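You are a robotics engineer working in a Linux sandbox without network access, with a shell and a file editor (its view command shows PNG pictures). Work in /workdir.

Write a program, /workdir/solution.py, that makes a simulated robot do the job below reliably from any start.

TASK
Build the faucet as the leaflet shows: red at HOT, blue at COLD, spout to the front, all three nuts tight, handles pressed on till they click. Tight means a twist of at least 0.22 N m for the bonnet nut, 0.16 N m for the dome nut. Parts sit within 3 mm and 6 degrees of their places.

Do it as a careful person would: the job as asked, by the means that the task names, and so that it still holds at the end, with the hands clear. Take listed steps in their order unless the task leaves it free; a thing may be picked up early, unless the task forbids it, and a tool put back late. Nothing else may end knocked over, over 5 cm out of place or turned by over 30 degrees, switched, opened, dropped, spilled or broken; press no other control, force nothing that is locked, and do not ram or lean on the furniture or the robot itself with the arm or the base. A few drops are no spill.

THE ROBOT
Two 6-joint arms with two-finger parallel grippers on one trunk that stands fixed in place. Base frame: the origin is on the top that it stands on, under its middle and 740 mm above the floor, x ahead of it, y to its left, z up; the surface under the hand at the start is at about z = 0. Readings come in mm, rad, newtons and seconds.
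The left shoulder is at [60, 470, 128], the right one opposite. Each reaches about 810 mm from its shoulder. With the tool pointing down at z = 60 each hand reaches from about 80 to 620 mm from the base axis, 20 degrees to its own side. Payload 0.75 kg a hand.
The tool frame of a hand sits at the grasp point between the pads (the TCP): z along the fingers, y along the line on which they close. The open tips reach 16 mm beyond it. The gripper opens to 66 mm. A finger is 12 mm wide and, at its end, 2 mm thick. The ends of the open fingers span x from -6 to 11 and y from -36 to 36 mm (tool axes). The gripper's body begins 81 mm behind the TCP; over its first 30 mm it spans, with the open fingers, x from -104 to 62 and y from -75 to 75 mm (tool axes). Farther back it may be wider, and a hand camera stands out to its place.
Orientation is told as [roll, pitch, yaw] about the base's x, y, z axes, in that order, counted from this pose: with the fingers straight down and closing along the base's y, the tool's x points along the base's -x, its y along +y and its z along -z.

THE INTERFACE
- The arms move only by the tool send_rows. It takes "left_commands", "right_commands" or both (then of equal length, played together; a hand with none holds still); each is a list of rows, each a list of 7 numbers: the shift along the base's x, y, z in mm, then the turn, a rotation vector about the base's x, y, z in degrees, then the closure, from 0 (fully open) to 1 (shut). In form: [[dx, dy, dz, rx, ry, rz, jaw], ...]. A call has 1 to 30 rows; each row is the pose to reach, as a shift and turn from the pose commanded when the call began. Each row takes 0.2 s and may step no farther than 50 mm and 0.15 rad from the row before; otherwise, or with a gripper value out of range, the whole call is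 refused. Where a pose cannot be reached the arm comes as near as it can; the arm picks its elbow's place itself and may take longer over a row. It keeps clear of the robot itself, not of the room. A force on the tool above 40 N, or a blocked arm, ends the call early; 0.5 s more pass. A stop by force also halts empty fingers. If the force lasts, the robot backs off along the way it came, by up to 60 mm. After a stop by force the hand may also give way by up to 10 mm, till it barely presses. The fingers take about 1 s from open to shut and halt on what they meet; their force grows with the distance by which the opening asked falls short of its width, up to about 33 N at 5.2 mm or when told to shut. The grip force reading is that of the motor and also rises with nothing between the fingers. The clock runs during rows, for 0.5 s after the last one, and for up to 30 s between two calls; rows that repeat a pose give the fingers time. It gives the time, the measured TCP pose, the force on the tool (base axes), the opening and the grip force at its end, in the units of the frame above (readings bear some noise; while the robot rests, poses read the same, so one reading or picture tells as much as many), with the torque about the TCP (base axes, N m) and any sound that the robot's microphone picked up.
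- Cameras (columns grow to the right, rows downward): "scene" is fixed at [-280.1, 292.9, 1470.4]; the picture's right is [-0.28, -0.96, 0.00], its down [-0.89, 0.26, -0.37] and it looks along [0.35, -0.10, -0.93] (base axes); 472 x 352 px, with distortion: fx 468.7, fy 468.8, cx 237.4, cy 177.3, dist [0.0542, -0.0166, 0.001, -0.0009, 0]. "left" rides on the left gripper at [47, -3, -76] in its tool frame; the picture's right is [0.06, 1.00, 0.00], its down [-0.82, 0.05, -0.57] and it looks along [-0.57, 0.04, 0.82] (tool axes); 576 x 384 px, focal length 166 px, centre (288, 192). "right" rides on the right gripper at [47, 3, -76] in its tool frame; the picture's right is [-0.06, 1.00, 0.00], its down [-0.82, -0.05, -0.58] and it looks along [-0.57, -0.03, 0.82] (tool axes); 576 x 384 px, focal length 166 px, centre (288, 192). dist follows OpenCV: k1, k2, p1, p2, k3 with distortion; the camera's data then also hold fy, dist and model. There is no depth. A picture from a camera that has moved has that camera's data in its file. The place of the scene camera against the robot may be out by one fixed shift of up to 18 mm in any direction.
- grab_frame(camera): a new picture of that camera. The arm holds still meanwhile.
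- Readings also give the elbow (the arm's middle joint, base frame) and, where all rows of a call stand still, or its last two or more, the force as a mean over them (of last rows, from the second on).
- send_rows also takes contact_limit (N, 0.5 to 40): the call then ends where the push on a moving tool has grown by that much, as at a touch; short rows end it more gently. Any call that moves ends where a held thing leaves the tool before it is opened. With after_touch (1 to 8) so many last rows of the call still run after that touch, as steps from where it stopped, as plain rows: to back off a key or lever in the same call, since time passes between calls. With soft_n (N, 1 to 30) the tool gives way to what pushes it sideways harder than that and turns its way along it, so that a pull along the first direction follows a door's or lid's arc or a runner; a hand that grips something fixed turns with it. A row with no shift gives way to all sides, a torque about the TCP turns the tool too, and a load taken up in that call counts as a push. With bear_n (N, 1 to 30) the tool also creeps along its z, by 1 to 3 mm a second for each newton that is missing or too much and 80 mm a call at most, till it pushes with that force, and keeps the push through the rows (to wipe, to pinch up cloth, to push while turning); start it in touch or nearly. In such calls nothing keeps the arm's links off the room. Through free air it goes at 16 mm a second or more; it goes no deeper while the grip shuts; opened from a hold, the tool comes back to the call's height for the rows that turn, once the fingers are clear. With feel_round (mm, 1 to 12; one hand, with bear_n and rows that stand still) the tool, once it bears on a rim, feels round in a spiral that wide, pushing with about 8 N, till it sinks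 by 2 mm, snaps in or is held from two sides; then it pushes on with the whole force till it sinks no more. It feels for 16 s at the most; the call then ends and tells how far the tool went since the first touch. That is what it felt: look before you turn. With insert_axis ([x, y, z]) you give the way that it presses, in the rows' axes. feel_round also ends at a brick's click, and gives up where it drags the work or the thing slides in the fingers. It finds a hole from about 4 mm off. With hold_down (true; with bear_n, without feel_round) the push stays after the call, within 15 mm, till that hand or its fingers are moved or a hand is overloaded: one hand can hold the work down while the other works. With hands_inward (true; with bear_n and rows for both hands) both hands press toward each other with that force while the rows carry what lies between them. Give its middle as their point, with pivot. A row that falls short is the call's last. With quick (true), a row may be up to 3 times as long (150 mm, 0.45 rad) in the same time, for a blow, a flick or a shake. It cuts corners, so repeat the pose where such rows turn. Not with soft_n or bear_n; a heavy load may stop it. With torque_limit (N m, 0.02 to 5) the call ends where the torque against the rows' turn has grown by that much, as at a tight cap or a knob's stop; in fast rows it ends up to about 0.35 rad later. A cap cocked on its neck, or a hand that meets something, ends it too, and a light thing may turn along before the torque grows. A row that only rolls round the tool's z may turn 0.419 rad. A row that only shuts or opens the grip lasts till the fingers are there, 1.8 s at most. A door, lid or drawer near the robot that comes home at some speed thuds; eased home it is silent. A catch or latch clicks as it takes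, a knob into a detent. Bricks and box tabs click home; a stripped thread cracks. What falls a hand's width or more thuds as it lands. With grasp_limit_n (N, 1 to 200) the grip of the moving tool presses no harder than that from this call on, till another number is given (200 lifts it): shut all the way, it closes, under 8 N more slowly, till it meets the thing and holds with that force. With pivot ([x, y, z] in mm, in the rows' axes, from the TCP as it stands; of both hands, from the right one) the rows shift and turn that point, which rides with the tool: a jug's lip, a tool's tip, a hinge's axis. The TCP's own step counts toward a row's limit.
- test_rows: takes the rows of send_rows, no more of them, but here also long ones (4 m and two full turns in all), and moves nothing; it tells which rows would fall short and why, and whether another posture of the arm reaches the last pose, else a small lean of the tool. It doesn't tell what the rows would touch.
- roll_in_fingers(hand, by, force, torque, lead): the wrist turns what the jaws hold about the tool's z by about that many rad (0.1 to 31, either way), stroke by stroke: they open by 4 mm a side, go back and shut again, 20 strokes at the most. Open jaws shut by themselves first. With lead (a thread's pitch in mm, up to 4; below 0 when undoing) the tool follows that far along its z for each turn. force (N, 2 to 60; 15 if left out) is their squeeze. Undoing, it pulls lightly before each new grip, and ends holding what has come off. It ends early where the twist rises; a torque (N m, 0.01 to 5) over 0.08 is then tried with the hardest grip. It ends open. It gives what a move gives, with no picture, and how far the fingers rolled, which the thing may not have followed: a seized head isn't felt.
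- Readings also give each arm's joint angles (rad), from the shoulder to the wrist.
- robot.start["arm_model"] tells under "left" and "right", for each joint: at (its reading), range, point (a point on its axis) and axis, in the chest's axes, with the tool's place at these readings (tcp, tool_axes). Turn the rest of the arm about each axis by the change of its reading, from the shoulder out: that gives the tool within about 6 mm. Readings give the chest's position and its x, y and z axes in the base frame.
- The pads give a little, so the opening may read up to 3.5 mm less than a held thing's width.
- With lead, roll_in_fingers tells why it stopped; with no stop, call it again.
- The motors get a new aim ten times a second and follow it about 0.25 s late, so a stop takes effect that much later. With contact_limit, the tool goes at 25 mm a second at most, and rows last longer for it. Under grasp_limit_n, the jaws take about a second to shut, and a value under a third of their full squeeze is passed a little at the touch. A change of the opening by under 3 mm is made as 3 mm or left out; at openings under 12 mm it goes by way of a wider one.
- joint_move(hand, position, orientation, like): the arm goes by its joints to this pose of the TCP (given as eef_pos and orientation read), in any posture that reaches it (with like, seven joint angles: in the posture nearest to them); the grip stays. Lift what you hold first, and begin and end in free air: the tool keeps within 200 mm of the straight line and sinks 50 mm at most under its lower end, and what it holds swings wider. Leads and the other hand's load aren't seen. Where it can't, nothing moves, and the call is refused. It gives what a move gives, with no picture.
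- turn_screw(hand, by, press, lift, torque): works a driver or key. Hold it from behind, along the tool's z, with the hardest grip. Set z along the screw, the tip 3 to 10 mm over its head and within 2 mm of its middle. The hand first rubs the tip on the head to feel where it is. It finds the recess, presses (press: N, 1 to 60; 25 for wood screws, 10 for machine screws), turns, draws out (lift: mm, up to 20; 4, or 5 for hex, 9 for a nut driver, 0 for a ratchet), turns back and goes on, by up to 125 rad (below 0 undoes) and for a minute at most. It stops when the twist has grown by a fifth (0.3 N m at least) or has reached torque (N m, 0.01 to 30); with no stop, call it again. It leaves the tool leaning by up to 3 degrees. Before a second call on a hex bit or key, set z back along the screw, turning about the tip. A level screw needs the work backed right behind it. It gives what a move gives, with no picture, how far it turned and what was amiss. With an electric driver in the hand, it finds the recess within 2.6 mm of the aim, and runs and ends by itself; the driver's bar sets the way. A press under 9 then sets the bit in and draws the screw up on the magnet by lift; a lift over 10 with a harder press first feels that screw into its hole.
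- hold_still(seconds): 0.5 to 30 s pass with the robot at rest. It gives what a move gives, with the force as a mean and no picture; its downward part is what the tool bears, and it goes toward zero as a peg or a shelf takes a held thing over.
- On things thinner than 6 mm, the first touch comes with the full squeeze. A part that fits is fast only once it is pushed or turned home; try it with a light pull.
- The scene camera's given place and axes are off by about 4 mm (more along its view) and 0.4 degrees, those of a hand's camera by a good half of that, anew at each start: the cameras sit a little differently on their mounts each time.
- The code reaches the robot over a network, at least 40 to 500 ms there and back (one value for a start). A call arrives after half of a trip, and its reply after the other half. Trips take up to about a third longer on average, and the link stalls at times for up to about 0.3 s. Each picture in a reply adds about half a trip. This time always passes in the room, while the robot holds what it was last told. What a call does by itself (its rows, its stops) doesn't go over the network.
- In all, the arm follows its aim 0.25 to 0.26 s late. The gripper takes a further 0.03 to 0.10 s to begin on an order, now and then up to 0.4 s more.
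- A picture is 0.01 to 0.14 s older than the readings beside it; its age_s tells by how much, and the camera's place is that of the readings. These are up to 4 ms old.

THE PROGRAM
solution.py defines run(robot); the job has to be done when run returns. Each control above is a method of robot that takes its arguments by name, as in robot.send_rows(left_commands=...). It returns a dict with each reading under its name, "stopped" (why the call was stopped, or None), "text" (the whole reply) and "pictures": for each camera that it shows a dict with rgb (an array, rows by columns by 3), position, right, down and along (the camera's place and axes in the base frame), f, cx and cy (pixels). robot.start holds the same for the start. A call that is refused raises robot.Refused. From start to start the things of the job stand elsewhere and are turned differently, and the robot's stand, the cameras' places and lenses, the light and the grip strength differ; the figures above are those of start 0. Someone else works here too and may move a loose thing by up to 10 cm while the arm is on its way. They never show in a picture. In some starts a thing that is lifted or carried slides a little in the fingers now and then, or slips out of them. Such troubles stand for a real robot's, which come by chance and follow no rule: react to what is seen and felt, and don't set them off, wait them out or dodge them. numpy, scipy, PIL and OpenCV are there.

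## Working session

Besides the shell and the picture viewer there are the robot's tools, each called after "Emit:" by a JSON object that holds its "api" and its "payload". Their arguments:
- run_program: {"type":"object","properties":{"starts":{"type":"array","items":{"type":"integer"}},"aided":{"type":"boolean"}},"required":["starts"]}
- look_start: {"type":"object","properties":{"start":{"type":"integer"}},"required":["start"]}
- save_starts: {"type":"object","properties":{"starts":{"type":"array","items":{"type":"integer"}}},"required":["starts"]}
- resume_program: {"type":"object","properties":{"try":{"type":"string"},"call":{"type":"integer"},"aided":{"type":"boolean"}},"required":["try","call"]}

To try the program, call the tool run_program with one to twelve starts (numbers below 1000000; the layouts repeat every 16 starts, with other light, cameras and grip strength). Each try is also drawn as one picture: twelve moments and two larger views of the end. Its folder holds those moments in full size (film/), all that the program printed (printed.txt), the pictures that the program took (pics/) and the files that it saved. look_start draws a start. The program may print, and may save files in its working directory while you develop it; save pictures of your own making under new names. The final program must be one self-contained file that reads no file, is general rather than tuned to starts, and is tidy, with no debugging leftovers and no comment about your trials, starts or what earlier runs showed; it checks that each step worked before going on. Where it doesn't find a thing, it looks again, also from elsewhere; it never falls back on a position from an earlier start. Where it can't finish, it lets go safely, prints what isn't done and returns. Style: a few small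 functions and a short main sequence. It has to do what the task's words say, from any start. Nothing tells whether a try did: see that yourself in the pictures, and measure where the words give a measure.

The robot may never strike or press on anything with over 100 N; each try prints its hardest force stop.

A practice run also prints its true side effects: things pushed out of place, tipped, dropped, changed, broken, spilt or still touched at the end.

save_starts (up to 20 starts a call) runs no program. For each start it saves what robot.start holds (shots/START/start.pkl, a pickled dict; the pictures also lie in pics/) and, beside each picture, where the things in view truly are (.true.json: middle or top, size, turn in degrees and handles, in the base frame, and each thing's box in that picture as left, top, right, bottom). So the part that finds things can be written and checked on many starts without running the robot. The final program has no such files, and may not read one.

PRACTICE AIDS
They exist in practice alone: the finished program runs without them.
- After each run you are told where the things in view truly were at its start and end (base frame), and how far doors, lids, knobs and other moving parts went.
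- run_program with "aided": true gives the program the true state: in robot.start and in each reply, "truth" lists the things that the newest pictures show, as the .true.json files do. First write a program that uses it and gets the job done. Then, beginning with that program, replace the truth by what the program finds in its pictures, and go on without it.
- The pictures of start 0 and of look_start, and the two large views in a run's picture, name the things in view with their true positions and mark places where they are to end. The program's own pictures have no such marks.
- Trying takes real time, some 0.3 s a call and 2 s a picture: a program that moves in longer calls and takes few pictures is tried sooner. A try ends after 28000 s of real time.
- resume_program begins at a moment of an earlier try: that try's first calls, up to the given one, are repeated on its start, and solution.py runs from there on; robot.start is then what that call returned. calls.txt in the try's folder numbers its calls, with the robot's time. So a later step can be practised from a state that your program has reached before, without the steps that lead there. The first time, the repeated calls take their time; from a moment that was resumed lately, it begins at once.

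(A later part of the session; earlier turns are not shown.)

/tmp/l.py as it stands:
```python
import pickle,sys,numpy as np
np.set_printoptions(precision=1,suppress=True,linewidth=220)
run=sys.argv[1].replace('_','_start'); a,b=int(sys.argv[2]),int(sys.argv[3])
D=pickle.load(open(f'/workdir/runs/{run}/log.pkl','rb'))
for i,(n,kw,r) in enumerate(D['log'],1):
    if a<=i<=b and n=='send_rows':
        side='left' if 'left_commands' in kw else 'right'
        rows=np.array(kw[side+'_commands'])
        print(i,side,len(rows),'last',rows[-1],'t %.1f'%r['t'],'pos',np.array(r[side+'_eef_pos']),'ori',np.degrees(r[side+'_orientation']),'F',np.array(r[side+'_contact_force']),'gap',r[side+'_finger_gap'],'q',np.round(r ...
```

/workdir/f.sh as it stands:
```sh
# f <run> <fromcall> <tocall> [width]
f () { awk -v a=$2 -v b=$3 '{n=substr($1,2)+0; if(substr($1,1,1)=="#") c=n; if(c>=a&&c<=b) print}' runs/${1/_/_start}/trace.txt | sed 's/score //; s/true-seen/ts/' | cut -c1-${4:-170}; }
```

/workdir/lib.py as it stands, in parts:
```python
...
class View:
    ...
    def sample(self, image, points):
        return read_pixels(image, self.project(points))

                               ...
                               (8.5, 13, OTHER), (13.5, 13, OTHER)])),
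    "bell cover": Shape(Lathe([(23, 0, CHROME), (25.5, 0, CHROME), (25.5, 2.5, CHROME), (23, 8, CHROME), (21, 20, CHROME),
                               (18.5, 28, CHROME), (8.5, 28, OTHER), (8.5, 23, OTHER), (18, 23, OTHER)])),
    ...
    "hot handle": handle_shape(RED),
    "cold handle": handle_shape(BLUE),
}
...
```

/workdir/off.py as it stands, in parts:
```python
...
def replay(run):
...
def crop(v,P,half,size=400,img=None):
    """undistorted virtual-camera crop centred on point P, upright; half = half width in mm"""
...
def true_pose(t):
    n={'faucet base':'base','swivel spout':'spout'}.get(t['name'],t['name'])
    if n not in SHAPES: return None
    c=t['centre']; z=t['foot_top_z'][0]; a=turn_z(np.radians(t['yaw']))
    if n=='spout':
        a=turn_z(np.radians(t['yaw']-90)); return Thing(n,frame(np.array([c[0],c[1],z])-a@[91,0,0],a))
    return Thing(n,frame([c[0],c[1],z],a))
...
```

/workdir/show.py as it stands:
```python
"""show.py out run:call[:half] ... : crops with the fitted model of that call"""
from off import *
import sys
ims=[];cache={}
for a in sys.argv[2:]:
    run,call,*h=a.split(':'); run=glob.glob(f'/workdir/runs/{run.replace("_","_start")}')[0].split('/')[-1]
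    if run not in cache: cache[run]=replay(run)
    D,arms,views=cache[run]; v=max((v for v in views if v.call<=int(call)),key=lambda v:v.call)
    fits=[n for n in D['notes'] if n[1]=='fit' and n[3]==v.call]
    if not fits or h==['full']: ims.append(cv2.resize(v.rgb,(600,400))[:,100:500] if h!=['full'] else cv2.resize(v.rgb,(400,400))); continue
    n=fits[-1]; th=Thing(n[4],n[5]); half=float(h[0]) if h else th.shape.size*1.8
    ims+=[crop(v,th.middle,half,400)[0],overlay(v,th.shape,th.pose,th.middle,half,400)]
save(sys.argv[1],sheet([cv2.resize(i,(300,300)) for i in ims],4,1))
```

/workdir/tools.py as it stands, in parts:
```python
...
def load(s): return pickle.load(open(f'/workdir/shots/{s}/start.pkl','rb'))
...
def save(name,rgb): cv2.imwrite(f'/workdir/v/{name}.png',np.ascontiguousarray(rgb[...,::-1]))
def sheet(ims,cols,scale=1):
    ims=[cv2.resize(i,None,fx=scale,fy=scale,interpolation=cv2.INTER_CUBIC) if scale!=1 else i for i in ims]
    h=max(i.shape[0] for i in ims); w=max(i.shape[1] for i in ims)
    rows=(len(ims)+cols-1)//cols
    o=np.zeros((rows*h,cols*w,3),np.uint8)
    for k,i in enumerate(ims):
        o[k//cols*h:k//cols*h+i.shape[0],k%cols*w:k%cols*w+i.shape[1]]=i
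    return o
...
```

```bash
cd /workdir && grep -H "left the tool\|not hold" runs/019*/printed.txt | grep -v mishap | cut -c1-160; ./py /tmp/l.py 021_54 824 830 | cut -c1-250; ./py /tmp/l.py 021_53 373 380 | cut -c1-250;  ./py /tmp/l.py 021_48 424 430 | cut -c1-250; ./py - <<'E'
from off import *
for run,call,name in(('021_start54',834,'cold handle'),('021_start48',520,'swivel spout'),('021_start56',345,'bell cover')):
    D,arms,views=replay(run)
    ims=[]
    vs=[v for v in views if v.call>=call-4 and any(t['name']==name for t in v.truth)]
    t=[t for t in vs[0].truth if t['name']==name]; print(t)
    c=t[-1]['centre'] if name!='bell cover' else np.array([481,140,14.])
    vs=sorted(vs,key=lambda v:np.linalg.norm(v.eye-c))
    vs=[v for v in vs if v.sample(v.free,np.array([c]))[0]]
    for v in vs[:2]: ims.append(crop(v,c,60 if 'spout' not in name else 160,400)[0])
    save('d'+run[-2:],sheet(ims,2,1))
import cv2
save('d',np.vstack([cv2.imread(f'v/d{k}.png')[...,::-1] for k in(54,48,56)]))
E
```

```text
runs/019_start32/printed.txt:Mishap with the hot cartridge: the fingers do not hold it
runs/019_start32/printed.txt:Mishap with the hot cartridge: the fingers do not hold it
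runs/019_start32/printed.txt:Mishap with the hot cartridge: the fingers do not hold it
runs/019_start32/printed.txt:Mishap with the hot cartridge: the fingers do not hold it
runs/019_start32/printed.txt:Mishap with the hot cartridge: the fingers do not hold it
runs/019_start32/printed.txt:Mishap with the hot cartridge: the fingers do not hold it
runs/019_start32/printed.txt:Mishap with the hot cartridge: the fingers do not hold it
runs/019_start33/printed.txt:#324  !! stopped in row 6 (left hand): the held thing left the tool; the commanded pose is now the measured one
runs/019_start33/printed.txt:Mishap with the bell cover: stopped in row 6 (left hand): the held thing left the tool; the commanded pose is now the measured one
runs/019_start34/printed.txt:Mishap with the spout: the fingers do not hold it
runs/019_start42/printed.txt:#357  !! stopped in row 5 (left hand): the held thing left the tool; the commanded pose is now the measured one
runs/019_start42/printed.txt:Mishap with the bell cover: stopped in row 5 (left hand): the held thing left the tool; the commanded pose is now the measured one
runs/019_start42/printed.txt:#480  !! heard: thud stopped in row 16 (left hand): the held thing left the tool; the commanded pose is now the measured one
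runs/019_start42/printed.txt:Mishap with the bearing ring: stopped in row 16 (left hand): the held thing left the tool; the commanded pose is now the measured o
runs/019_start42/printed.txt:Mishap with the bearing ring: the fingers do not hold it
runs/019_start46/printed.txt:Mishap with the cold cartridge: the fingers do not hold it
runs/019_start47/printed.txt:Mishap with the hot cartridge: the fingers do not hold it
824 left 2 last [0. 0. 0. 0. 0. 0. 1.] t 1556.5 pos [306.9 -85.6  29. ] ori [  6.1  13.  134.8] F [-5.6 11.9  0.4] gap 26.2 q [1.14, 0.85, 0.0, 0.92, 0.02, 1.12, -2.8]  []
825 left 8 last [-2.  -0.3 64.  -1.1 -0.3 -1.2  1. ] t 1558.7 pos [305.8 -84.5  68.9] ori [  6.   12.3 133.8] F [-0.3 -1.  -4.4] gap 26.2 q [1.14, 0.83, 0.0, 0.83, 0.03, 1.25, -2.82]  []
827 left 30 last [ 96.2 154.7  94.6 -13.8  42.8 144.2   1. ] t 1561.6 pos [305.2 -82.5 152.7] ori [  7.   12.3 135.9] F [-3.8  9.8 -3.7] gap 0.0 q [1.14, 0.83, 0.0, 0.53, 0.04, 1.53, -2.78] stopped in row 5 (left hand): the held thing left the tool; 
828 left 2 last [-0.2 -0.4  1.1 -0.2 -0.3 -0.8  1. ] t 1562.7 pos [306.  -83.6 156. ] ori [  7.   12.9 135.3] F [ 2.8 -5.7  2.5] gap 0.0 q [1.14, 0.84, 0.0, 0.52, 0.04, 1.53, -2.79]  []
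829 left 2 last [0.  0.  0.  0.  0.  0.  0.2] t 1564.5 pos [306.  -82.9 149.4] ori [  6.6  12.5 135.2] F [ 0.7 -0.4 -1.3] gap 55.7 q [1.14, 0.84, 0.0, 0.54, 0.03, 1.52, -2.79]  []
830 left 6 last [-9.   9.8 41.6  0.9 -0.3 -1.7  0.2] t 1566.5 pos [296.8 -72.8 192.7] ori [  5.8  11.7 133.4] F [-1.2  1.3 -0.1] gap 55.7 q [1.15, 0.92, 0.0, 0.23, 0.03, 1.77, -2.81]  []
373 left 2 last [0. 0. 0. 0. 0. 0. 1.] t 793.3 pos [259.6 401.6  36. ] ori [  1.2   0.8 105.3] F [-0.5  0.9  3.5] gap 37.4 q [0.31, -0.24, 0.0, 2.53, 0.03, 0.86, 2.12]  []
374 left 8 last [ 2.8 -1.4 57.3 -0.8 -1.3 -0.5  1. ] t 795.7 pos [258.1 402.1  86.6] ori [  1.2   1.5 104.7] F [ 0.  -0.7 -5. ] gap 37.4 q [0.3, -0.37, 0.0, 2.44, 0.04, 1.08, 2.11]  []
376 left 30 last [  85.7 -179.2  115.1   -0.5   -4.7 -148.8    1. ] t 803.4 pos [347.1 224.1 204.2] ori [ -2.2   0.4 -44. ] F [-4.9  3.4 -3. ] gap 37.4 q [0.69, 0.07, 0.0, 1.56, 0.04, 1.52, -0.08]  []
377 left 12 last [  1.4 -70.  -48.   -0.8  -1.5 -47.1   1. ] t 806.6 pos [350.2 153.9 159.8] ori [ -1.3  -1.6 -91.4] F [1.  0.3 3.1] gap 11.7 q [0.81, 0.25, 0.0, 1.47, 0.04, 1.42, -0.79] stopped in row 12 (left hand): the held thing left the tool; th
378 left 2 last [ 0.1 -0.1  2.4 -0.2 -0.4 -0.4  1. ] t 807.8 pos [350.6 153.5 159.7] ori [ -1.2  -1.7 -91.8] F [ 3.4 -3.5  2. ] gap 0.0 q [0.81, 0.25, 0.0, 1.47, 0.04, 1.42, -0.8]  []
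379 left 2 last [0. 0. 0. 0. 0. 0. 0.] t 809.8 pos [350.6 153.5 159.4] ori [ -1.1  -1.7 -91.8] F [ 3.4 -3.9  1.3] gap 63.6 q [0.81, 0.25, 0.0, 1.47, 0.04, 1.41, -0.8]  ['heard']
380 left 6 last [-1.6  1.6 56.  -0.5 -0.4 -0.1  0. ] t 811.9 pos [349.1 153.1 209.6] ori [ -1.1  -1.5 -91.7] F [ 1.  -0.6 -3.5] gap 63.6 q [0.82, 0.24, 0.0, 1.32, 0.03, 1.58, -0.78]  []
424 left 2 last [0. 0. 0. 0. 0. 0. 1.] t 929.9 pos [359.   90.7  25.8] ori [-41.2   0.7 116.6] F [-1.8  0.3  3.8] gap 16.8 q [1.18, 0.61, 0.0, 1.54, -0.79, 1.18, -2.68]  []
425 left 8 last [ 0.7 -3.3 61.1 -1.7 -0.4  0.2  1. ] t 932.3 pos [358.8  89.3  68.7] ori [-40.9   0.1 116.6] F [ 1.1 -1.3 -6. ] gap 16.8 q [1.18, 0.55, 0.0, 1.49, -0.75, 1.27, -2.78]  []
427 left 28 last [-172.2  130.4   89.1  -84.1   31.5   36.3    1. ] t 934.9 pos [360.4  86.8  93.8] ori [-41.    0.7 116.7] F [ 0.2 -0.8  0.1] gap 0.0 q [1.18, 0.52, 0.0, 1.45, -0.74, 1.31, -2.82] stopped in row 1 (left hand): the held thing left the
428 left 2 last [-0.3 -0.6  0.9  0.3 -0.1 -0.6  1. ] t 936.1 pos [360.8  86.8  94.1] ori [-41.2   0.8 116.6] F [ 0.   0.5 -0.1] gap 0.0 q [1.18, 0.52, 0.0, 1.45, -0.75, 1.31, -2.82]  []
429 left 2 last [0.  0.  0.  0.  0.  0.  0.4] t 937.9 pos [360.7  86.9  94.2] ori [-41.2   0.5 116.3] F [ 0.   0.6 -0.3] gap 40.0 q [1.18, 0.52, 0.0, 1.45, -0.75, 1.31, -2.82]  []
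430 left 6 last [-33.1 -14.8  42.3  -0.6   0.1  -0.5   0.4] t 939.9 pos [327.7  71.4 126.1] ori [-41.3  -0.4 115.4] F [ 1.2 -1.4 -4.3] gap 40.0 q [1.25, 0.49, 0.0, 1.38, -0.72, 1.43, -2.85]  []
[{'name': 'cold handle', 'centre': [352.0, -82.0, 13.0], 'size': [60.0, 60.0, 26.0], 'yaw': -111.0, 'tilt': 180, 'foot_top_z': [0.0, 26.0]}]
[{'name': 'swivel spout', 'centre': [208.0, 151.0, 47.0], 'size': [39.0, 221.0, 91.0], 'yaw': -177.0, 'tilt': 95, 'foot_top_z': [-14.0, 109.0]}]
[{'name': 'bell cover', 'centre': [375.0, 268.0, 74.0], 'size': [51.0, 51.0, 28.0], 'yaw': -154.0, 'tilt': 0, 'foot_top_z': [60.0, 88.0]}, {'name': 'bell cover', 'centre': [481.0, 140.0, 14.0], 'size': [51.0, 51.0, 28.0], 'yaw': -49.0, 'tilt': 180, 'foot_top_z': [0.0, 28.0]}]
```

View /workdir/v/d.png

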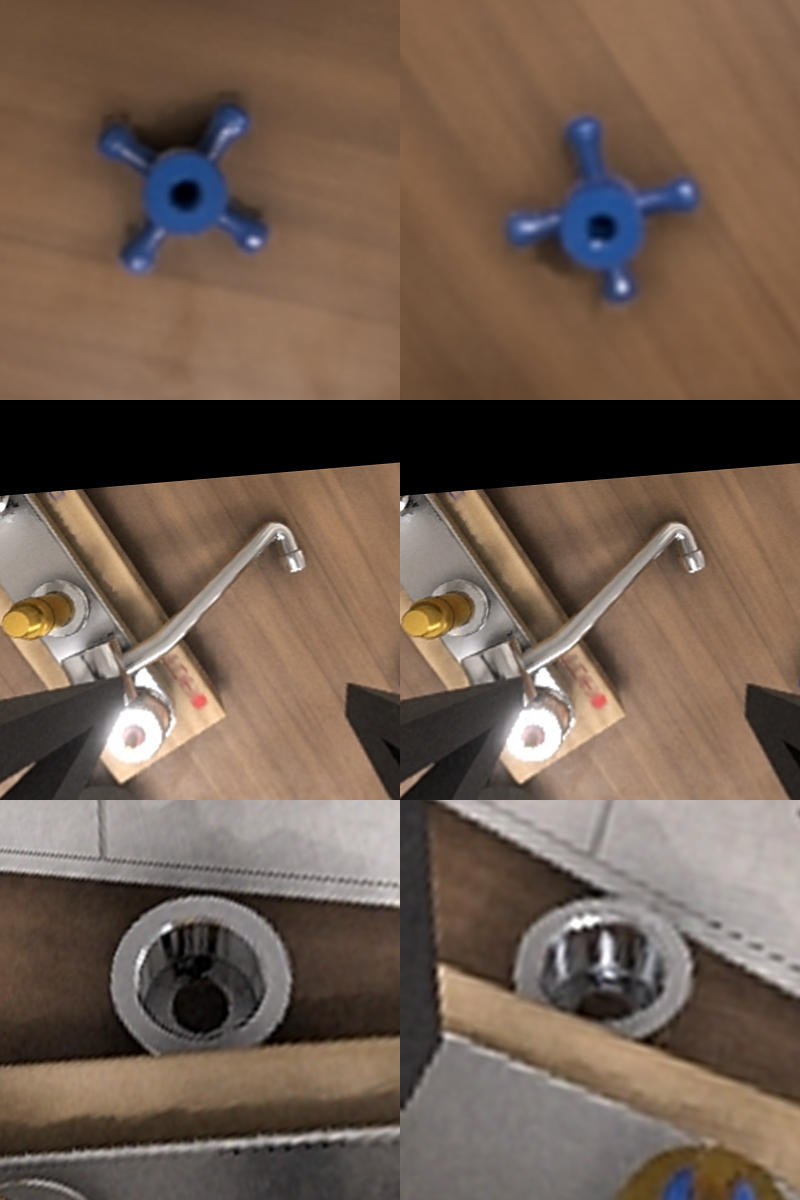

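```bash
cd /workdir && ./py show.py s 021_48:426:130 021_48:438:130 021_48:444:130 021_48:447:130 021_48:459:130 021_63:430:130; . ./f.sh; grep -n "move: spout" -A22 runs/021_start63/trace.txt | cut -c1-170 | head -70
```

```text
214:#373 move: spout left cost 8.0 at [313.7 562.8  25.7] to [102.8 124.7  20.4] tilts 6 6 cpu 84
215-#376 loose: spout [255.  507.   19.7] tilt 90 yaw 18.8 score 0.78/1.00 true-seen [-0.7  1.8 -1.1] foot -9 tilt 90 yaw -161
216-#378 loose: spout [255.6 507.5  18.5] tilt 87 yaw 19.1 score 0.76/1.00 true-seen [-1.1  1.2 -0.6] foot -9 tilt 90 yaw -161
217-#381 shut: [312.5 562.5  24.6] miss [-0.5 -0.2 -0.4] F [0.1 0.1 3.8] Tz -0.04 q6 2.65 gap 16.8
218-#383 held: spout [255.4 505.7  70.1] tilt 85 yaw 19.2 score 0.78/0.99 hand [-78.9   2.6   5.7] true-seen [0.3 0.8 1.2] foot 43 tilt 90 yaw -160
219-#385 held: spout [101.6 124.6  58.6] tilt 84 yaw 19.0 score 0.75/1.00 hand [-78.6   2.6   6. ] true-seen [-0.1 -0.5  8. ] foot 38 tilt 90 yaw -156
220-#388 set down: [157.8 180.7  31.9] miss [-0.9  1.6 -1.3] F [-0.8  1.5 -1. ] Tz -0.01 q6 1.07 gap 16.8
221-
222:#391 move: spout left cost 17.9 at [159.4 186.4  28.9] to [222.3  55.9  68.7] tilts 35 54 cpu 96
223-#393 loose: spout [101.9 129.9  19.3] tilt 88 yaw 17.9 score 0.80/0.97 true-seen [-1.8 -3.9 -1.4] foot -9 tilt 90 yaw -162
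224-#395 loose: spout [100.3 127.3  17.5] tilt 89 yaw 18.6 score 0.84/0.99 true-seen [ 0.7 -2.2 -1.2] foot -9 tilt 90 yaw -162
225-#401 shut: [158.3 187.8  26.9] miss [ 0.8  0.3 -0.7] F [-2.2  1.9  0.2] Tz 0.05 q6 2.85 gap 16.8
226-#403 held: spout [ 98.8 126.8  71.1] tilt 89 yaw 18.4 score 0.80/1.00 hand [-71.1   2.2  44.2] true-seen [ 1.  -1.3 -1.6] foot 42 tilt 90 yaw -161
227-#405 base: base [220.7  53.9  -0.5] tilt 0 yaw -177.3 score 0.75/0.29 true-seen [  1.3   1.1 -19. ] foot 0 tilt 0 yaw -177
228-#405 held: spout [219.8  52.  146.1] tilt 2 yaw 91.6 score 0.75/0.99 hand [-70.9   2.4  44.5] true-seen [-2.1  0.6  0.1] foot 136 tilt 3 yaw -177
229-#405 offset: [-0.9 -1.9 76.6]
230-#411 base: base [221.7  53.9  -1.2] tilt 0 yaw -177.1 score 0.61/0.49 true-seen [  0.3   1.1 -18.3] foot 0 tilt 0 yaw -177
231-#411 held: spout [220.1  53.4 119.9] tilt 1 yaw 92.8 score 0.74/0.99 hand [-70.8   2.7  44.4] true-seen [-2.   0.6  0.4] foot 116 tilt 1 yaw -176
232-#411 offset: [-1.7 -0.5 51.2]
233-#417 base: base [222.2  53.7  -1.5] tilt 0 yaw -177.4 score 0.57/0.36 true-seen [ -0.2   1.3 -18. ] foot 0 tilt 0 yaw -177
234-#417 held: spout [221.   54.4 118.4] tilt 0 yaw 92.8 score 0.73/0.99 hand [-70.3   3.1  44.2] true-seen [-2.6  0.   0. ] foot 116 tilt 1 yaw -176
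235-#417 offset: [-1.2  0.7 49.9]
236-#423 base: base [221.6  53.9  -1.4] tilt 0 yaw -177.1 score 0.61/0.44 true-seen [  0.4   1.1 -18.1] foot 0 tilt 0 yaw -177
237-#423 held: spout [221.6  53.6 118.9] tilt 0 yaw 93.0 score 0.73/0.99 hand [-69.9   3.2  44. ] true-seen [-1.7 -0.7 -0.4] foot 114 tilt 1 yaw -176
238-#423 offset: [ 0.1 -0.3 50.3]
239-#424 lower: [227.6 126.6 154.9] miss [0.4 0.8 0.9] F [ 0.7 -0.7 -0.1] Tz -0.09 q6 0.42 gap 16.8
240-#425 lower: [227.1 126.6 152.6] miss [-0.1  0.8  1.6] F [2.  0.9 0.9] Tz 0.17 q6 0.43 gap 16.8
241-#426 lower: [227.3 126.7 151.5] miss [0.1 0.9 3.5] F [-0.5  3.7  2.4] Tz 0.11 q6 0.44 gap 16.8
242-#427 rock: [226.9 127.1 150.6] miss [-0.3  1.3  2.6] F [ 5.8 -4.  -2. ] Tz -0.04 q6 0.44 gap 16.8
243-#428 rock: [227.2 126.8 148.4] miss [0.  1.  0.5] F [ 7.4 -4.7 -3. ] Tz -0.09 q6 0.43 gap 16.8
244-#429 lower: [227.1 127.  148.2] miss [-0.1  1.2  3.3] F [ 3.8 -4.  -4.3] Tz -0.06 q6 0.44 gap 16.8
```

View /workdir/v/s.png

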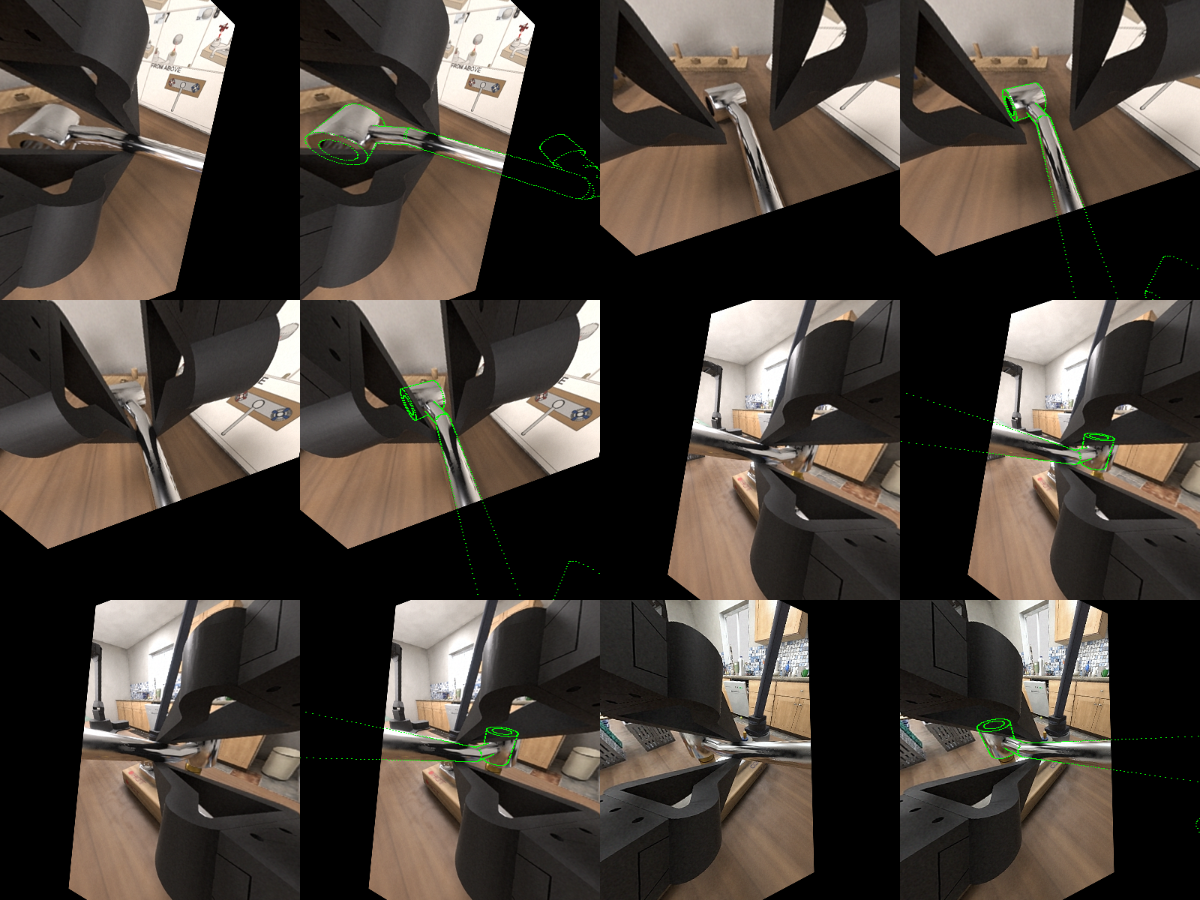

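```bash
cd /workdir && for n in "bearing ring" "bell cover" "dome nut" "spout" "bonnet nut" "hot handle" "cold handle" "hot cartridge" "cold cartridge"; do echo "$n:" $(cat runs/021*/trace.txt runs/019*/printed.txt | grep "inspect: $n" | sed 's/.*score \([0-9.\/]*\).*/\1/' | sort | tr '\n' ' '); done | cut -c1-900; cat /tmp/insp.py; cat > /tmp/z.py <<'E'
import pickle,numpy as np
D=pickle.load(open('/workdir/runs/021_start57/log.pkl','rb'))
for i,(n,kw,r) in enumerate(D['log'],1):
    if n=='send_rows' and (r['stopped'] or i%100==0): print(i,list(kw)[0],r['right_eef_pos'],r['left_eef_pos'],r['stopped'])
E
./py /tmp/z.py
```

```text
bearing ring: 0.51/0.80 0.56/0.59 0.67/0.93 0.69/0.92 0.70/0.87 0.71/0.88 0.75/0.91 0.78/0.85 0.80/0.85 0.81/0.93 0.81/0.93 0.83/0.80 0.83/0.88 0.85/0.97 0.86/0.93 0.88/0.91 0.88/0.92
bell cover: 0.51/0.20 0.53/0.06 0.54/0.03 0.60/0.78 0.62/0.86 0.63/0.80 0.63/0.94 0.66/0.90 0.67/0.75 0.67/0.83 0.68/0.98 0.69/0.89 0.70/0.80 0.70/0.87 0.72/0.74 0.72/0.98 0.73/0.78 0.73/0.93 0.73/0.93 0.73/0.99 0.74/0.93 0.75/0.49 0.75/0.97 0.75/0.99 0.76/0.68 0.76/0.83 0.76/0.90 0.76/0.92 0.76/0.95 0.76/0.98 0.77/0.92 0.77/0.94 0.77/0.99 0.78/0.80 0.79/0.63 0.79/0.65 0.80/0.76 0.80/0.98 0.80/0.99 0.83/0.99
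dome nut: 0.49/0.96 0.57/0.97 0.58/0.99 0.59/0.96 0.59/0.99 0.63/0.88 0.63/0.91 0.65/0.92 0.66/0.96 0.66/0.98 0.67/0.96 0.67/0.98 0.68/0.95 0.68/0.97 0.69/0.91 0.70/0.95 0.71/0.98 0.71/0.98 0.71/0.99 0.72/0.87 0.72/0.93 0.72/0.95 0.73/0.97 0.74/0.99 0.75/0.95 0.76/0.95 0.77/0.98 0.77/0.98 0.78/0.96 0.79/0.90 0.79/0.96 0.79/0.99 0.79/0.99 0.80/0.91 0.81/0.98 0.82/0.97 0.83/0.99 0.84/0.96 0.84/0.98
spout: 0.25/0.31 0.30/0.16 0.40/0.31 0.55/0.77 0.55/0.95 0.59/0.90 0.59/0.94 0.59/0.99 0.60/0.97 0.61/0.93 0.62/0.85 0.63/0.97 0.65/0.98 0.66/0.93 0.67/0.94 0.67/0.98 0.67/0.99 0.67/1.00 0.69/0.82 0.69/0.97 0.69/0.99 0.70/0.96 0.71/0.90 0.71/0.97 0.71/0.97 0.71/0.99 0.72/0.91 0.72/0.96 0.72/0.99 0.73/0.94 0.73/0.98 0.74/0.90 0.74/0.95 0.74/0.95 0.75/0.96 0.75/0.97 0.75/0.97 0.76/0.93 0.76/0.96 0.76/0.99 0.77/0.86 0.77/0.99 0.78/0.90 0.78/0.98 0.78/0.99 0.79/0.98 0.80/0.95
bonnet nut: 0.50/0.55 0.67/0.07 0.68/0.43 0.72/0.18 0.72/0.81 0.73/0.81 0.74/0.82 0.74/0.84 0.74/0.87 0.74/0.89 0.75/0.84 0.75/0.90 0.75/0.91 0.76/0.91 0.76/0.91 0.77/0.84 0.77/0.89 0.77/0.91 0.78/0.67 0.78/0.69 0.79/0.70 0.79/0.76 0.79/0.78 0.79/0.78 0.79/0.84 0.79/0.90 0.80/0.72 0.80/0.72 0.80/0.77 0.80/0.79 0.80/0.80 0.80/0.82 0.80/0.82 0.80/0.85 0.80/0.92 0.80/0.92 0.81/0.71 0.81/0.72 0.81/0.76 0.81/0.78 0.81/0.79 0.81/0.81 0.81/0.85 0.81/0.88 0.81/0.89 0.81/0.92 0.82/0.77 0.82/0.78 0.82/0.78 0.82/0.79 0.82/0.80 0.82/0.80 0.82/0.82 0.82/0.87 0.82/0.88 0.82/0.92 0.82/0.93 0.83/0.75 0.83/0.76 0.83/0.77 0.83/0.77 0.83/0.79 0.83/0.80 0.83/0.80 0.83/0.82 0.83/0.83 0.83/0.84 0.83/0.84 0.83/0.88 0.83/0.94 0.84/0.73 0.84/0.77 0.84/0.78 0.84/0.79 0.84/0.80 0.84/0.81 0.84/0.81 0.84/0.84 0.84/0.85 0.84/0.90 0.84/0.91 0.84/0.92 0.84/0.92 0.85/0.78 0.85/0.82 0.87/0.82 0.87/0.83
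hot handle: 0.72/0.91 0.74/0.66 0.74/0.87 0.75/0.89 0.75/0.89 0.76/0.77 0.76/0.86 0.76/0.89 0.76/0.89 0.76/0.90 0.77/0.85 0.77/0.85 0.77/0.86 0.77/0.87 0.77/0.88 0.77/0.88 0.77/0.88 0.77/0.88 0.77/0.88 0.77/0.88 0.77/0.88 0.77/0.88 0.77/0.89 0.77/0.89 0.77/0.89 0.77/0.89 0.78/0.86 0.78/0.87 0.78/0.87 0.78/0.87 0.78/0.89 0.78/0.90 0.79/0.86 0.79/0.87 0.79/0.87 0.79/0.89 0.79/0.90 0.79/0.91 0.81/0.84 0.81/0.87 0.81/0.88 0.81/0.89 0.82/0.87 0.85/0.75 0.85/0.78 0.85/0.86
cold handle: 0.77/0.61 0.77/0.87 0.79/0.84 0.79/0.94 0.79/0.94 0.80/0.90 0.80/0.91 0.80/0.94 0.80/0.94 0.80/0.95 0.80/0.95 0.81/0.94 0.82/0.85 0.82/0.88 0.82/0.89 0.82/0.90 0.83/0.88
hot cartridge: 0.44/0.13 0.44/0.14 0.47/0.17 0.51/0.21 0.52/0.03 0.53/0.27 0.53/0.29 0.55/0.22 0.57/0.31 0.64/0.64 0.64/0.66 0.64/0.73 0.66/0.69 0.67/0.68 0.70/0.74 0.70/0.75 0.71/0.63 0.72/0.77 0.73/0.71 0.74/0.74 0.75/0.75 0.77/0.69 0.77/0.71 0.77/0.78 0.79/0.76 0.79/0.77 0.79/0.81 0.80/0.80 0.85/0.72
cold cartridge: 0.56/0.56 0.59/0.59 0.65/0.58 0.66/0.61 0.69/0.57 0.69/0.58 0.69/0.65 0.70/0.65 0.71/0.72 0.72/0.67 0.74/0.63 0.75/0.60 0.75/0.66 0.76/0.62 0.76/0.69 0.79/0.63 0.79/0.72 0.81/0.67 0.82/0.65 0.82/0.69 0.83/0.70 0.84/0.74 0.85/0.72
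from off import *
import sys,collections
R=collections.defaultdict(list)
def covered(part,view,others):
    tot=np.array([0,1e-3])
    for o in others:
        if np.linalg.norm((o.middle-part.middle)[:2])>o.shape.size+10: continue
        p,d=visible_edges(o,view,[x for x in others if x is not o])
        if len(p)<3: continue
        hid=~in_sight(view,apply(o.pose,p),[part])
        if hid.sum()>2:
            s=edge_strength(view,*edge_pixels(view,o.pose,p[hid],d[hid]),np.array([-0.7,0,0.7])).max(1); tot+=[s.sum(),len(s)]
    return tot[0]/tot[1],int(tot[1])
def seen_at(part,view,others):
    kind=kind_of(part.name)
    starts=[shifted(part.pose,l*UP) for l in np.arange(0,kind.entry-kind.home+4,4)]
    spread=[0.7,0.7,2,0.02,0.02,0.1*(kind.turns<24)]
    return best_rated([fit(part.moved(s),[view],spread,others,frame(s[:3,3])) for s in starts],[view],others)
for run in sys.argv[1:]:
    D,arms,views=replay(run); V={v.call:v for v in views}; base=None
    for n in D['notes']:
        if n[1]!='fit': continue
        _,_,tag,call,name,pose,score=n
        if tag=='base': base=Thing('base',pose)
        if tag!='inspect': continue
        x=apply(np.linalg.inv(base.pose),pose[:3,3])[0]
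        k=next(i for i,(nm,xx) in enumerate(STEPS) if nm==name and abs(xx-x)<30)
        P=[Thing(nm,base.pose@frame((xx,0,kind_of(nm).home),turn_z(-np.pi/2))) for nm,xx in STEPS]
        v=V[call]; others=[base]+P[:k]
        if name=='spout' and call>D['notes'][-1][0]-5: continue
        me=Thing(name,pose); s=rate(me,[v],others); R[name.split()[-1]+name[:2]*('nut' in name),1].append((*s,*covered(me,v,others),run[-2:],call))
        nx=next((i for i in range(k+1,len(STEPS)) if STEPS[i][1]==STEPS[k][1]),None)
        if nx and abs(pose[2,3]-P[k].at[2])<3:
            others=[base]+P[:k+1]; me=seen_at(P[nx],v,others); nm=me.name
            R[nm.split()[-1]+nm[:2]*('nut' in nm),0].append((*me.score,*covered(me,v,others),run[-2:],call))
        v.__dict__.pop('paints',None); v.__dict__.pop('slopes',None)
pickle.dump(dict(R),open('/tmp/R.pkl','wb'))
np.set_printoptions(precision=2)
for k in sorted(R):
    a=np.array([r[:4] for r in R[k]]); P=lambda x:np.percentile(x,[0,10,50,90,100])
    print(k,len(a),'edge',P(a[:,0]),'paint',P(a[:,1]),'hid',P(a[:,2]),'e-h',P(a[:,0]-a[:,2]),'n',int(np.median(a[:,3])))
100 left_commands [356.3, -425.6, 276.2] [375.3, 52.0, 85.1] None
184 left_commands [356.2, -425.6, 276.3] [392.2, 255.9, 90.2] stopped in row 10 (left hand): the torque grew by the amount asked; the commanded pose is now the measured one
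200 left_commands [356.2, -425.6, 276.3] [221.2, -108.5, 38.8] None
268 left_commands [356.2, -425.6, 276.3] [386.5, 54.4, 94.3] stopped in row 16 (left hand): the torque grew by the amount asked; the commanded pose is now the measured one
300 left_commands [356.2, -425.6, 276.3] [389.9, 255.8, 102.2] None
500 left_commands [358.3, -424.0, 274.9] [423.4, 192.5, 208.5] None
581 left_commands [358.0, -424.5, 275.9] [386.3, 154.4, 137.4] stopped in row 9 (left hand): the torque grew by the amount asked; the commanded pose is now the measured one
600 right_commands [414.8, -155.8, 72.6] [329.9, 435.2, 275.9] None
700 left_commands [355.4, -425.6, 272.5] [384.6, 54.2, 139.3] None
```

```bash
cd /workdir && cat sub.py mock.py plantest.py build.sh final.sh; . ./f.sh; f 021_55 570 592 190; f 021_62 1 2000 200 | grep -n "move:\|mishap"
```

```text
def sub(p,*pairs):
    p='/workdir/src/'+p; s=open(p).read()
    for a,b in zip(pairs[::2],pairs[1::2]):
        assert s.count(a)==1,(p,s.count(a),a); s=s.replace(a,b)
    open(p,'w').write(s)
def cut(p,start,end,new):
    p='/workdir/src/'+p; s=open(p).read(); a=s.index(start); b=s.index(end,a+1) if end else len(s)
    open(p,'w').write(s[:a]+new+s[b:])
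"""ideal robot without vision: smoke test of the motion code"""
import sys,pickle,numpy as np,time,solution as S
from solution import *
from tools import load
class Mock:
    class Refused(Exception): pass
    def __init__(s,n):
        s.start=load(n); s.r={k:v for k,v in s.start.items() if k!='pictures'}; s.t=0; s.calls=0; s.pics=0; s.name=None; s.turn=0
        s.cmd={a:hand_pose(s.r[a+'_eef_pos'],0,0,0) for a in('left','right')}; s.minroom=(99,)
    def send_rows(s,left_commands=None,right_commands=None,torque_limit=None):
        a='left' if left_commands else 'right'; rows=left_commands or right_commands; assert 1<=len(rows)<=30
        p0=prev=s.cmd[a]; stop=None
        for r in rows:
            p=frame(p0[:3,3]+r[:3],turn(np.radians(r[3:6]))@p0[:3,:3])
            assert np.linalg.norm((p-prev)[:3,3])<=50 and angle_between(p,prev)<=.15 and 0<=r[6]<=1
            q=inverse(a,p); assert np.all(q>JOINT_LOW-.11) and np.all(q<JOINT_HIGH+.11),q
            if torque_limit: s.turn+=angle_between(p,prev)
            prev=p
            if torque_limit and s.turn>19: stop='torque'; break
        s.cmd[a]=p; m=forward(a,inverse(a,p)+droop(inverse(a,p)))
        s.r[a+'_eef_pos']=m[:3,3]; s.r[a+'_orientation']=Rotation.from_matrix(m[:3,:3]@DOWN).as_euler('xyz')
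        s.r[a+'_finger_gap']=66*(1-r[6]) if r[6]<1 or not s.name else kind_of(s.name).held_gap
        if r[6]<1 and s.turn>19: s.turn=0
        s.r[a+'_ft_torque']=[0,0,.4*(s.turn>19)]
        s.t+=len(rows)*.2+.7; s.calls+=1
        return dict(s.r,stopped=stop,text="",heard="snap")
    def grab_frame(s,camera):
        m=hand_pose(s.r[camera+'_eef_pos'],*np.degrees(s.r[camera+'_orientation']))@s.mount[camera]; s.pics+=1
        return dict(pictures={camera:dict(s.start['pictures'][camera],position=m[:3,3],right=m[:3,0],down=m[:3,1],along=m[:3,2])})
def good(t): t=t.moved(t.pose.copy()); t.score=(1,1); return t
def survey_(arms,rise):
    W=pickle.load(open(f'/workdir/cal/world{n}.pkl','rb')); W.arms=arms; W.base_astray=False; M.mount={a.side:a.mount for a in arms}
    for a in arms: a.swing(inverse(a.side,PARKED[a.side]))
    return W
def inspect_(w,p):
    look_from(w,p.at+15*UP,50,75); t=good(p); c=seen[id(p)]=seen.get(id(p),0)+1
    if c==1: t.pose[2,3]+=5*(kind_of(p.name).torque>0 or p.name=='spout')
    if c==3 and p.name=='spout': t.pose=t.pose@frame(axes=turn_z(.2))
    return t
def sl(w,p,v): M.name=p.name; return good(p)
S.survey=survey_; S.see_loose=sl; S.see_held=lambda w,v,h:h; S.watch_base=lambda *a:0; S.inspect=inspect_
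S.trace=lambda tag,*a:print(tag,end=' ') if tag=='drag' else None
for n in map(int,sys.argv[1:]):
    M=Mock(n); seen={}; t0=time.time(); S.run(M); print(n,'sim %.0f calls %d pics %d cpu %.0f'%(M.t,M.calls,M.pics,time.time()-t0),flush=True)
from off import *
import sys,time
ORDER=[('hot cartridge',-1),('cold cartridge',1),('bonnet nut',-1),('bonnet nut',1),('bell cover',-1),('bell cover',1),('bearing ring',0),('spout',0),('dome nut',0),('hot handle',-1),('cold handle',1)]
class A: 
    def __init__(s,side): s.side=side; s.setbacks=[]
for s in map(int,sys.argv[1:]):
    W=pickle.load(open(f'/workdir/cal/world{s}.pkl','rb')); W.arms=[A('left'),A('right')]; out=[]; t0=time.time()
    for name,k in ORDER:
        kind=kind_of(name); goal=Thing(name,W.base.pose@frame((k*SEAT_SPACING,0,kind.home),turn_z(-np.pi/2)))
        p=max([p for p in W.loose if p.name==name],key=lambda p:p.at[1])
        o=''.join(w[0] for w in name.split())
        for leg in range(3):
            m=plan_move(W,p,goal)
            if not m: o+=' --'; break
            tl=[np.degrees(tilt(-g.tool[:3,2])) for g in (m.take,m.put)]
            o+=f' {m.take.arm.side[0]}{m.cost:.0f}'+('/%.0f,%.0f'%tuple(tl) if max(tl)>3 else '')
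            if m.goal is goal: break
            W=W.without(p).holding(m.goal); p=m.goal; o+='>%d,%d'%tuple(p.at[:2])
        out.append(o); W=W.without(p); W.mounted.append(goal)
    print(s,'|'.join(out),'%.0fs'%(time.time()-t0),flush=True)
#!/bin/bash
# ./build.sh [extra files]: lib.py = sources, solution.py = sources + extras
cd /workdir; cat src/*.py > lib.py; cat lib.py "$@" > solution.py
#!/bin/bash
# builds the tidy solution.py (no dev lines)
cd /workdir; cat src/*.py | sed '/#dev$/d' | python3 -c "import sys; print(sys.stdin.read().rstrip())" > solution.py
#574 base: base [335.2 123.8  -0.8] tilt 0 yaw 98.0 0.82/0.79 ts [ -1.2  -4.8 -18.7] foot 0 tilt 0 yaw 97
#574 inspect: dome nut [335.1 123.7 112.8] tilt 0 yaw 8.0 0.77/0.98 ts [-1.  -4.7  1.3] foot 114 tilt 0 yaw 2

#574 move: hot handle right cost 8.7 at [ 354.9 -203.    22.6] to [349.2  23.1  91.2] tilts 15 15 cpu 103
#577 loose: hot handle [ 355.  -204.9   -0.1] tilt 0 yaw -13.0 0.83/0.89 ts [-6.  -8.1  0.1] foot 0 tilt 0 yaw -104
#579 loose: hot handle [ 355.2 -204.2    0.3] tilt 0 yaw -12.9 0.81/0.89 ts [-6.2 -8.8 -0.3] foot 0 tilt 0 yaw -104
#582 shut: [ 353.2 -200.7   21.9] miss [-0.4  0.9 -1. ] F [-0.9 -0.6  4.7] Tz -0.06 q6 2.03 gap 40.8
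#585 mishap: hot handle the fingers do not hold it

#589 move: hot handle right cost 8.7 at [ 356.7 -208.    22.6] to [349.2  23.1  91.2] tilts 15 15 cpu 104
#591 loose: hot handle [ 356.  -205.1    0.4] tilt 0 yaw 78.1 0.83/0.90 ts [-7.  -8.9 -0.4] foot 0 tilt 0 yaw -103
4:#40 move: hot cartridge left cost 3.7 at [401.9 134.2  39. ] to [284.5  76.8  60. ] tilts 0 0 cpu 48
27:#69 move: cold cartridge left cost 7.4 at [488.7 420.2  25.2] to [137.2 165.8   7.5] tilts 16 16 cpu 76
35:#94 move: cold cartridge left cost 11.7 at [140.2 134.3  25.3] to [260.1 278.7  59.1] tilts 29 45 cpu 105
64:#131 move: bonnet nut left cost 7.1 at [230.6 -90.9  20.9] to [284.2  76.4  65.7] tilts 15 15 cpu 111
106:#214 move: bonnet nut right cost 6.8 at [ 219.8 -205.9   21.1] to [160.   0.  -0.] tilts 0 0 cpu 122
109:#220 mishap: bonnet nut it is no longer where it was
111:#224 move: bonnet nut right cost 6.4 at [ 158.  -190.5   21.1] to [160.   0.  -0.] tilts 0 0 cpu 130
119:#243 move: bonnet nut left cost 4.9 at [160.8   0.6  21. ] to [259.1 280.   65.6] tilts 0 0 cpu 132
160:#323 move: bell cover left cost 4.3 at [405.6  53.2  25.1] to [272.9  79.2  59.6] tilts 0 0 cpu 137
182:#352 move: bell cover right cost 4.6 at [ 502.5 -187.1   25. ] to [160.   0.  -0.] tilts 0 0 cpu 148
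190:#375 move: bell cover left cost 4.3 at [161.4   0.1  25. ] to [254.3 281.6  59.3] tilts 0 0 cpu 150
212:#404 move: bearing ring left cost 4.5 at [233.2 403.4  34.1] to [263.2 179.1  65.7] tilts 0 0 cpu 154
242:#441 move: spout left cost 4.0 at [346.3 487.2  46. ] to [263.4 179.8  69.5] tilts 0 0 cpu 159
274:#483 move: dome nut right cost 8.5 at [498.4 -78.4  20.7] to [160.   0.  -0.] tilts 15 15 cpu 174
282:#508 move: dome nut left cost 5.1 at [160.1   1.4  20.5] to [263.  180.1 113.9] tilts 0 0 cpu 177
333:#631 move: hot handle right cost 8.1 at [ 362.1 -175.4   22.7] to [270.8  79.5  91.8] tilts 15 15 cpu 182
370:#680 move: cold handle left cost 8.7 at [360.1 -58.   22.9] to [254.  282.2  91.9] tilts 15 15 cpu 187
```

```bash
cd /workdir && cat runs/021*/trace.txt runs/019*/printed.txt | awk '/move:/{n=$3" "$4; for(i=1;i<=NF;i++) if($i=="tilts") t=$(i+1)} /shut:/{g=$NF; w=1} /held:/{if(w){match($0,/hand \[[^]]*\]/); print n, "tilt",t,"gap",g,substr($0,RSTART,RLENGTH)}; w=0}' | sort | grep "handle\|dome" | awk '{printf "%s | ", $0; if(NR%3==0) print ""}'
```

```text
cold handle tilt 0 gap 24.6 hand [ 2.9  0.1 26.2] | cold handle tilt 0 gap 25.9 hand [ 2.6 -0.1 22.2] | cold handle tilt 0 gap 26.1 hand [ 1.2 -0.1 23.9] | 
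cold handle tilt 15 gap 25.2 hand [ 0.8 -0.2 28.5] | cold handle tilt 15 gap 25.2 hand [ 8.1 -0.  23.2] | cold handle tilt 15 gap 25.5 hand [ 8.1  0.  23.2] | 
cold handle tilt 15 gap 25.7 hand [ 6.8 -0.  24.8] | cold handle tilt 15 gap 25.8 hand [-2.  -0.  23.3] | cold handle tilt 15 gap 25.8 hand [-2.9  0.  25.9] | 
cold handle tilt 15 gap 26.1 hand [ 7.3 -0.1 23.8] | cold handle tilt 15 gap 26.2 hand [-4.1 -0.  27.4] | cold handle tilt 15 gap 26.4 hand [-2.7  0.1 22.6] | 
cold handle tilt 15 gap 26.5 hand [-2.8 -0.  22.6] | cold handle tilt 15 gap 26.7 hand [ 5.5  0.  21.5] | cold handle tilt 15 gap 26.9 hand [-2.6  0.  19.6] | 
dome nut tilt 0 gap 36.6 hand [-2.1  0.  25.5] | dome nut tilt 0 gap 36.7 hand [ 1.5  0.  22.6] | dome nut tilt 0 gap 36.7 hand [-0.2  0.2 19.6] | 
dome nut tilt 0 gap 37.0 hand [-0.4  0.1 25.7] | dome nut tilt 0 gap 37.0 hand [-1.4  0.  20. ] | dome nut tilt 0 gap 37.4 hand [-0.5  0.  25. ] | 
dome nut tilt 0 gap 37.4 hand [-1.5 -0.1 15.3] | dome nut tilt 0 gap 37.6 hand [ 1.1  0.  23.7] | dome nut tilt 0 gap 37.7 hand [ 0.8 -0.1 19.8] | 
dome nut tilt 0 gap 37.7 hand [-1.2  0.1 19.9] | dome nut tilt 0 gap 37.7 hand [-2.5 -0.  24.7] | dome nut tilt 0 gap 37.8 hand [ 0.  -0.1 20.3] | 
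dome nut tilt 0 gap 37.8 hand [ 0.2  0.  21.7] | dome nut tilt 0 gap 37.8 hand [ 0.3  0.  19.2] | dome nut tilt 0 gap 37.8 hand [-0.3 -0.  24.1] | 
dome nut tilt 0 gap 37.8 hand [-1.4  0.  25.2] | dome nut tilt 0 gap 37.8 hand [-2.2 -0.  26.7] | dome nut tilt 0 gap 37.8 hand [-2.8  0.  23.6] | 
dome nut tilt 15 gap 36.7 hand [-5.2 -0.2 21.3] | dome nut tilt 15 gap 37.0 hand [-4.7 -0.1 18.6] | dome nut tilt 15 gap 37.6 hand [-2.  -0.1 20.5] | 
dome nut tilt 15 gap 37.8 hand [-1.8  0.  18.2] | dome nut tilt 15 gap 37.8 hand [-4.7 -0.1 23.7] | dome nut tilt 30 gap 36.7 hand [ 0.4  0.  23.1] | 
dome nut tilt 30 gap 37.4 hand [ 6.6  0.1 22.1] | dome nut tilt 30 gap 37.7 hand [-9.7 -0.  26.1] | dome nut tilt 30 gap 37.9 hand [-4.4 -0.1 23.3] | 
hot handle tilt 0 gap 25.8 hand [ 1.5  0.2 24.7] | hot handle tilt 0 gap 25.9 hand [ 1.3  0.1 25.5] | hot handle tilt 0 gap 25.9 hand [ 1.4  0.1 24.2] | 
hot handle tilt 0 gap 25.9 hand [ 1.4 -0.1 25.4] | hot handle tilt 0 gap 25.9 hand [ 1.6 -0.  25.6] | hot handle tilt 0 gap 25.9 hand [ 1.8 -0.1 24.5] | 
hot handle tilt 0 gap 25.9 hand [ 2.6 -0.1 25.3] | hot handle tilt 0 gap 26.0 hand [ 0.8  0.1 25.8] | hot handle tilt 0 gap 26.0 hand [ 1.5 -0.  23.9] | 
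hot handle tilt 0 gap 26.1 hand [ 1.4  0.  24. ] | hot handle tilt 0 gap 26.1 hand [ 2.4  0.1 23.1] | hot handle tilt 0 gap 26.2 hand [ 1.3 -0.1 23.5] | 
hot handle tilt 0 gap 26.2 hand [ 1.5 -0.  24.7] | hot handle tilt 0 gap 26.2 hand [ 1.7  0.1 24. ] | hot handle tilt 0 gap 26.2 hand [ 1.8 -0.1 25.6] | 
hot handle tilt 0 gap 26.2 hand [ 2.6  0.  23.1] | hot handle tilt 0 gap 26.3 hand [-1.1  0.  26.2] | hot handle tilt 0 gap 26.4 hand [ 0.7  0.2 23.5] | 
hot handle tilt 0 gap 26.4 hand [ 1.1  0.  22.6] | hot handle tilt 0 gap 26.6 hand [ 0.6  0.2 23.8] | hot handle tilt 0 gap 26.6 hand [ 0.9 -0.1 21.5] | 
hot handle tilt 0 gap 26.8 hand [ 0.9 -0.2 21.8] | hot handle tilt 0 gap 26.9 hand [ 0.7 -0.1 21.7] | hot handle tilt 0 gap 27.1 hand [ 0.8 -0.2 20.7] | 
hot handle tilt 15 gap 25.9 hand [-2.1 -0.  23.6] | hot handle tilt 15 gap 26.5 hand [ 5.3 -0.1 23.4] | hot handle tilt 15 gap 27.7 hand [-1.4  0.1 19.1] | 
```

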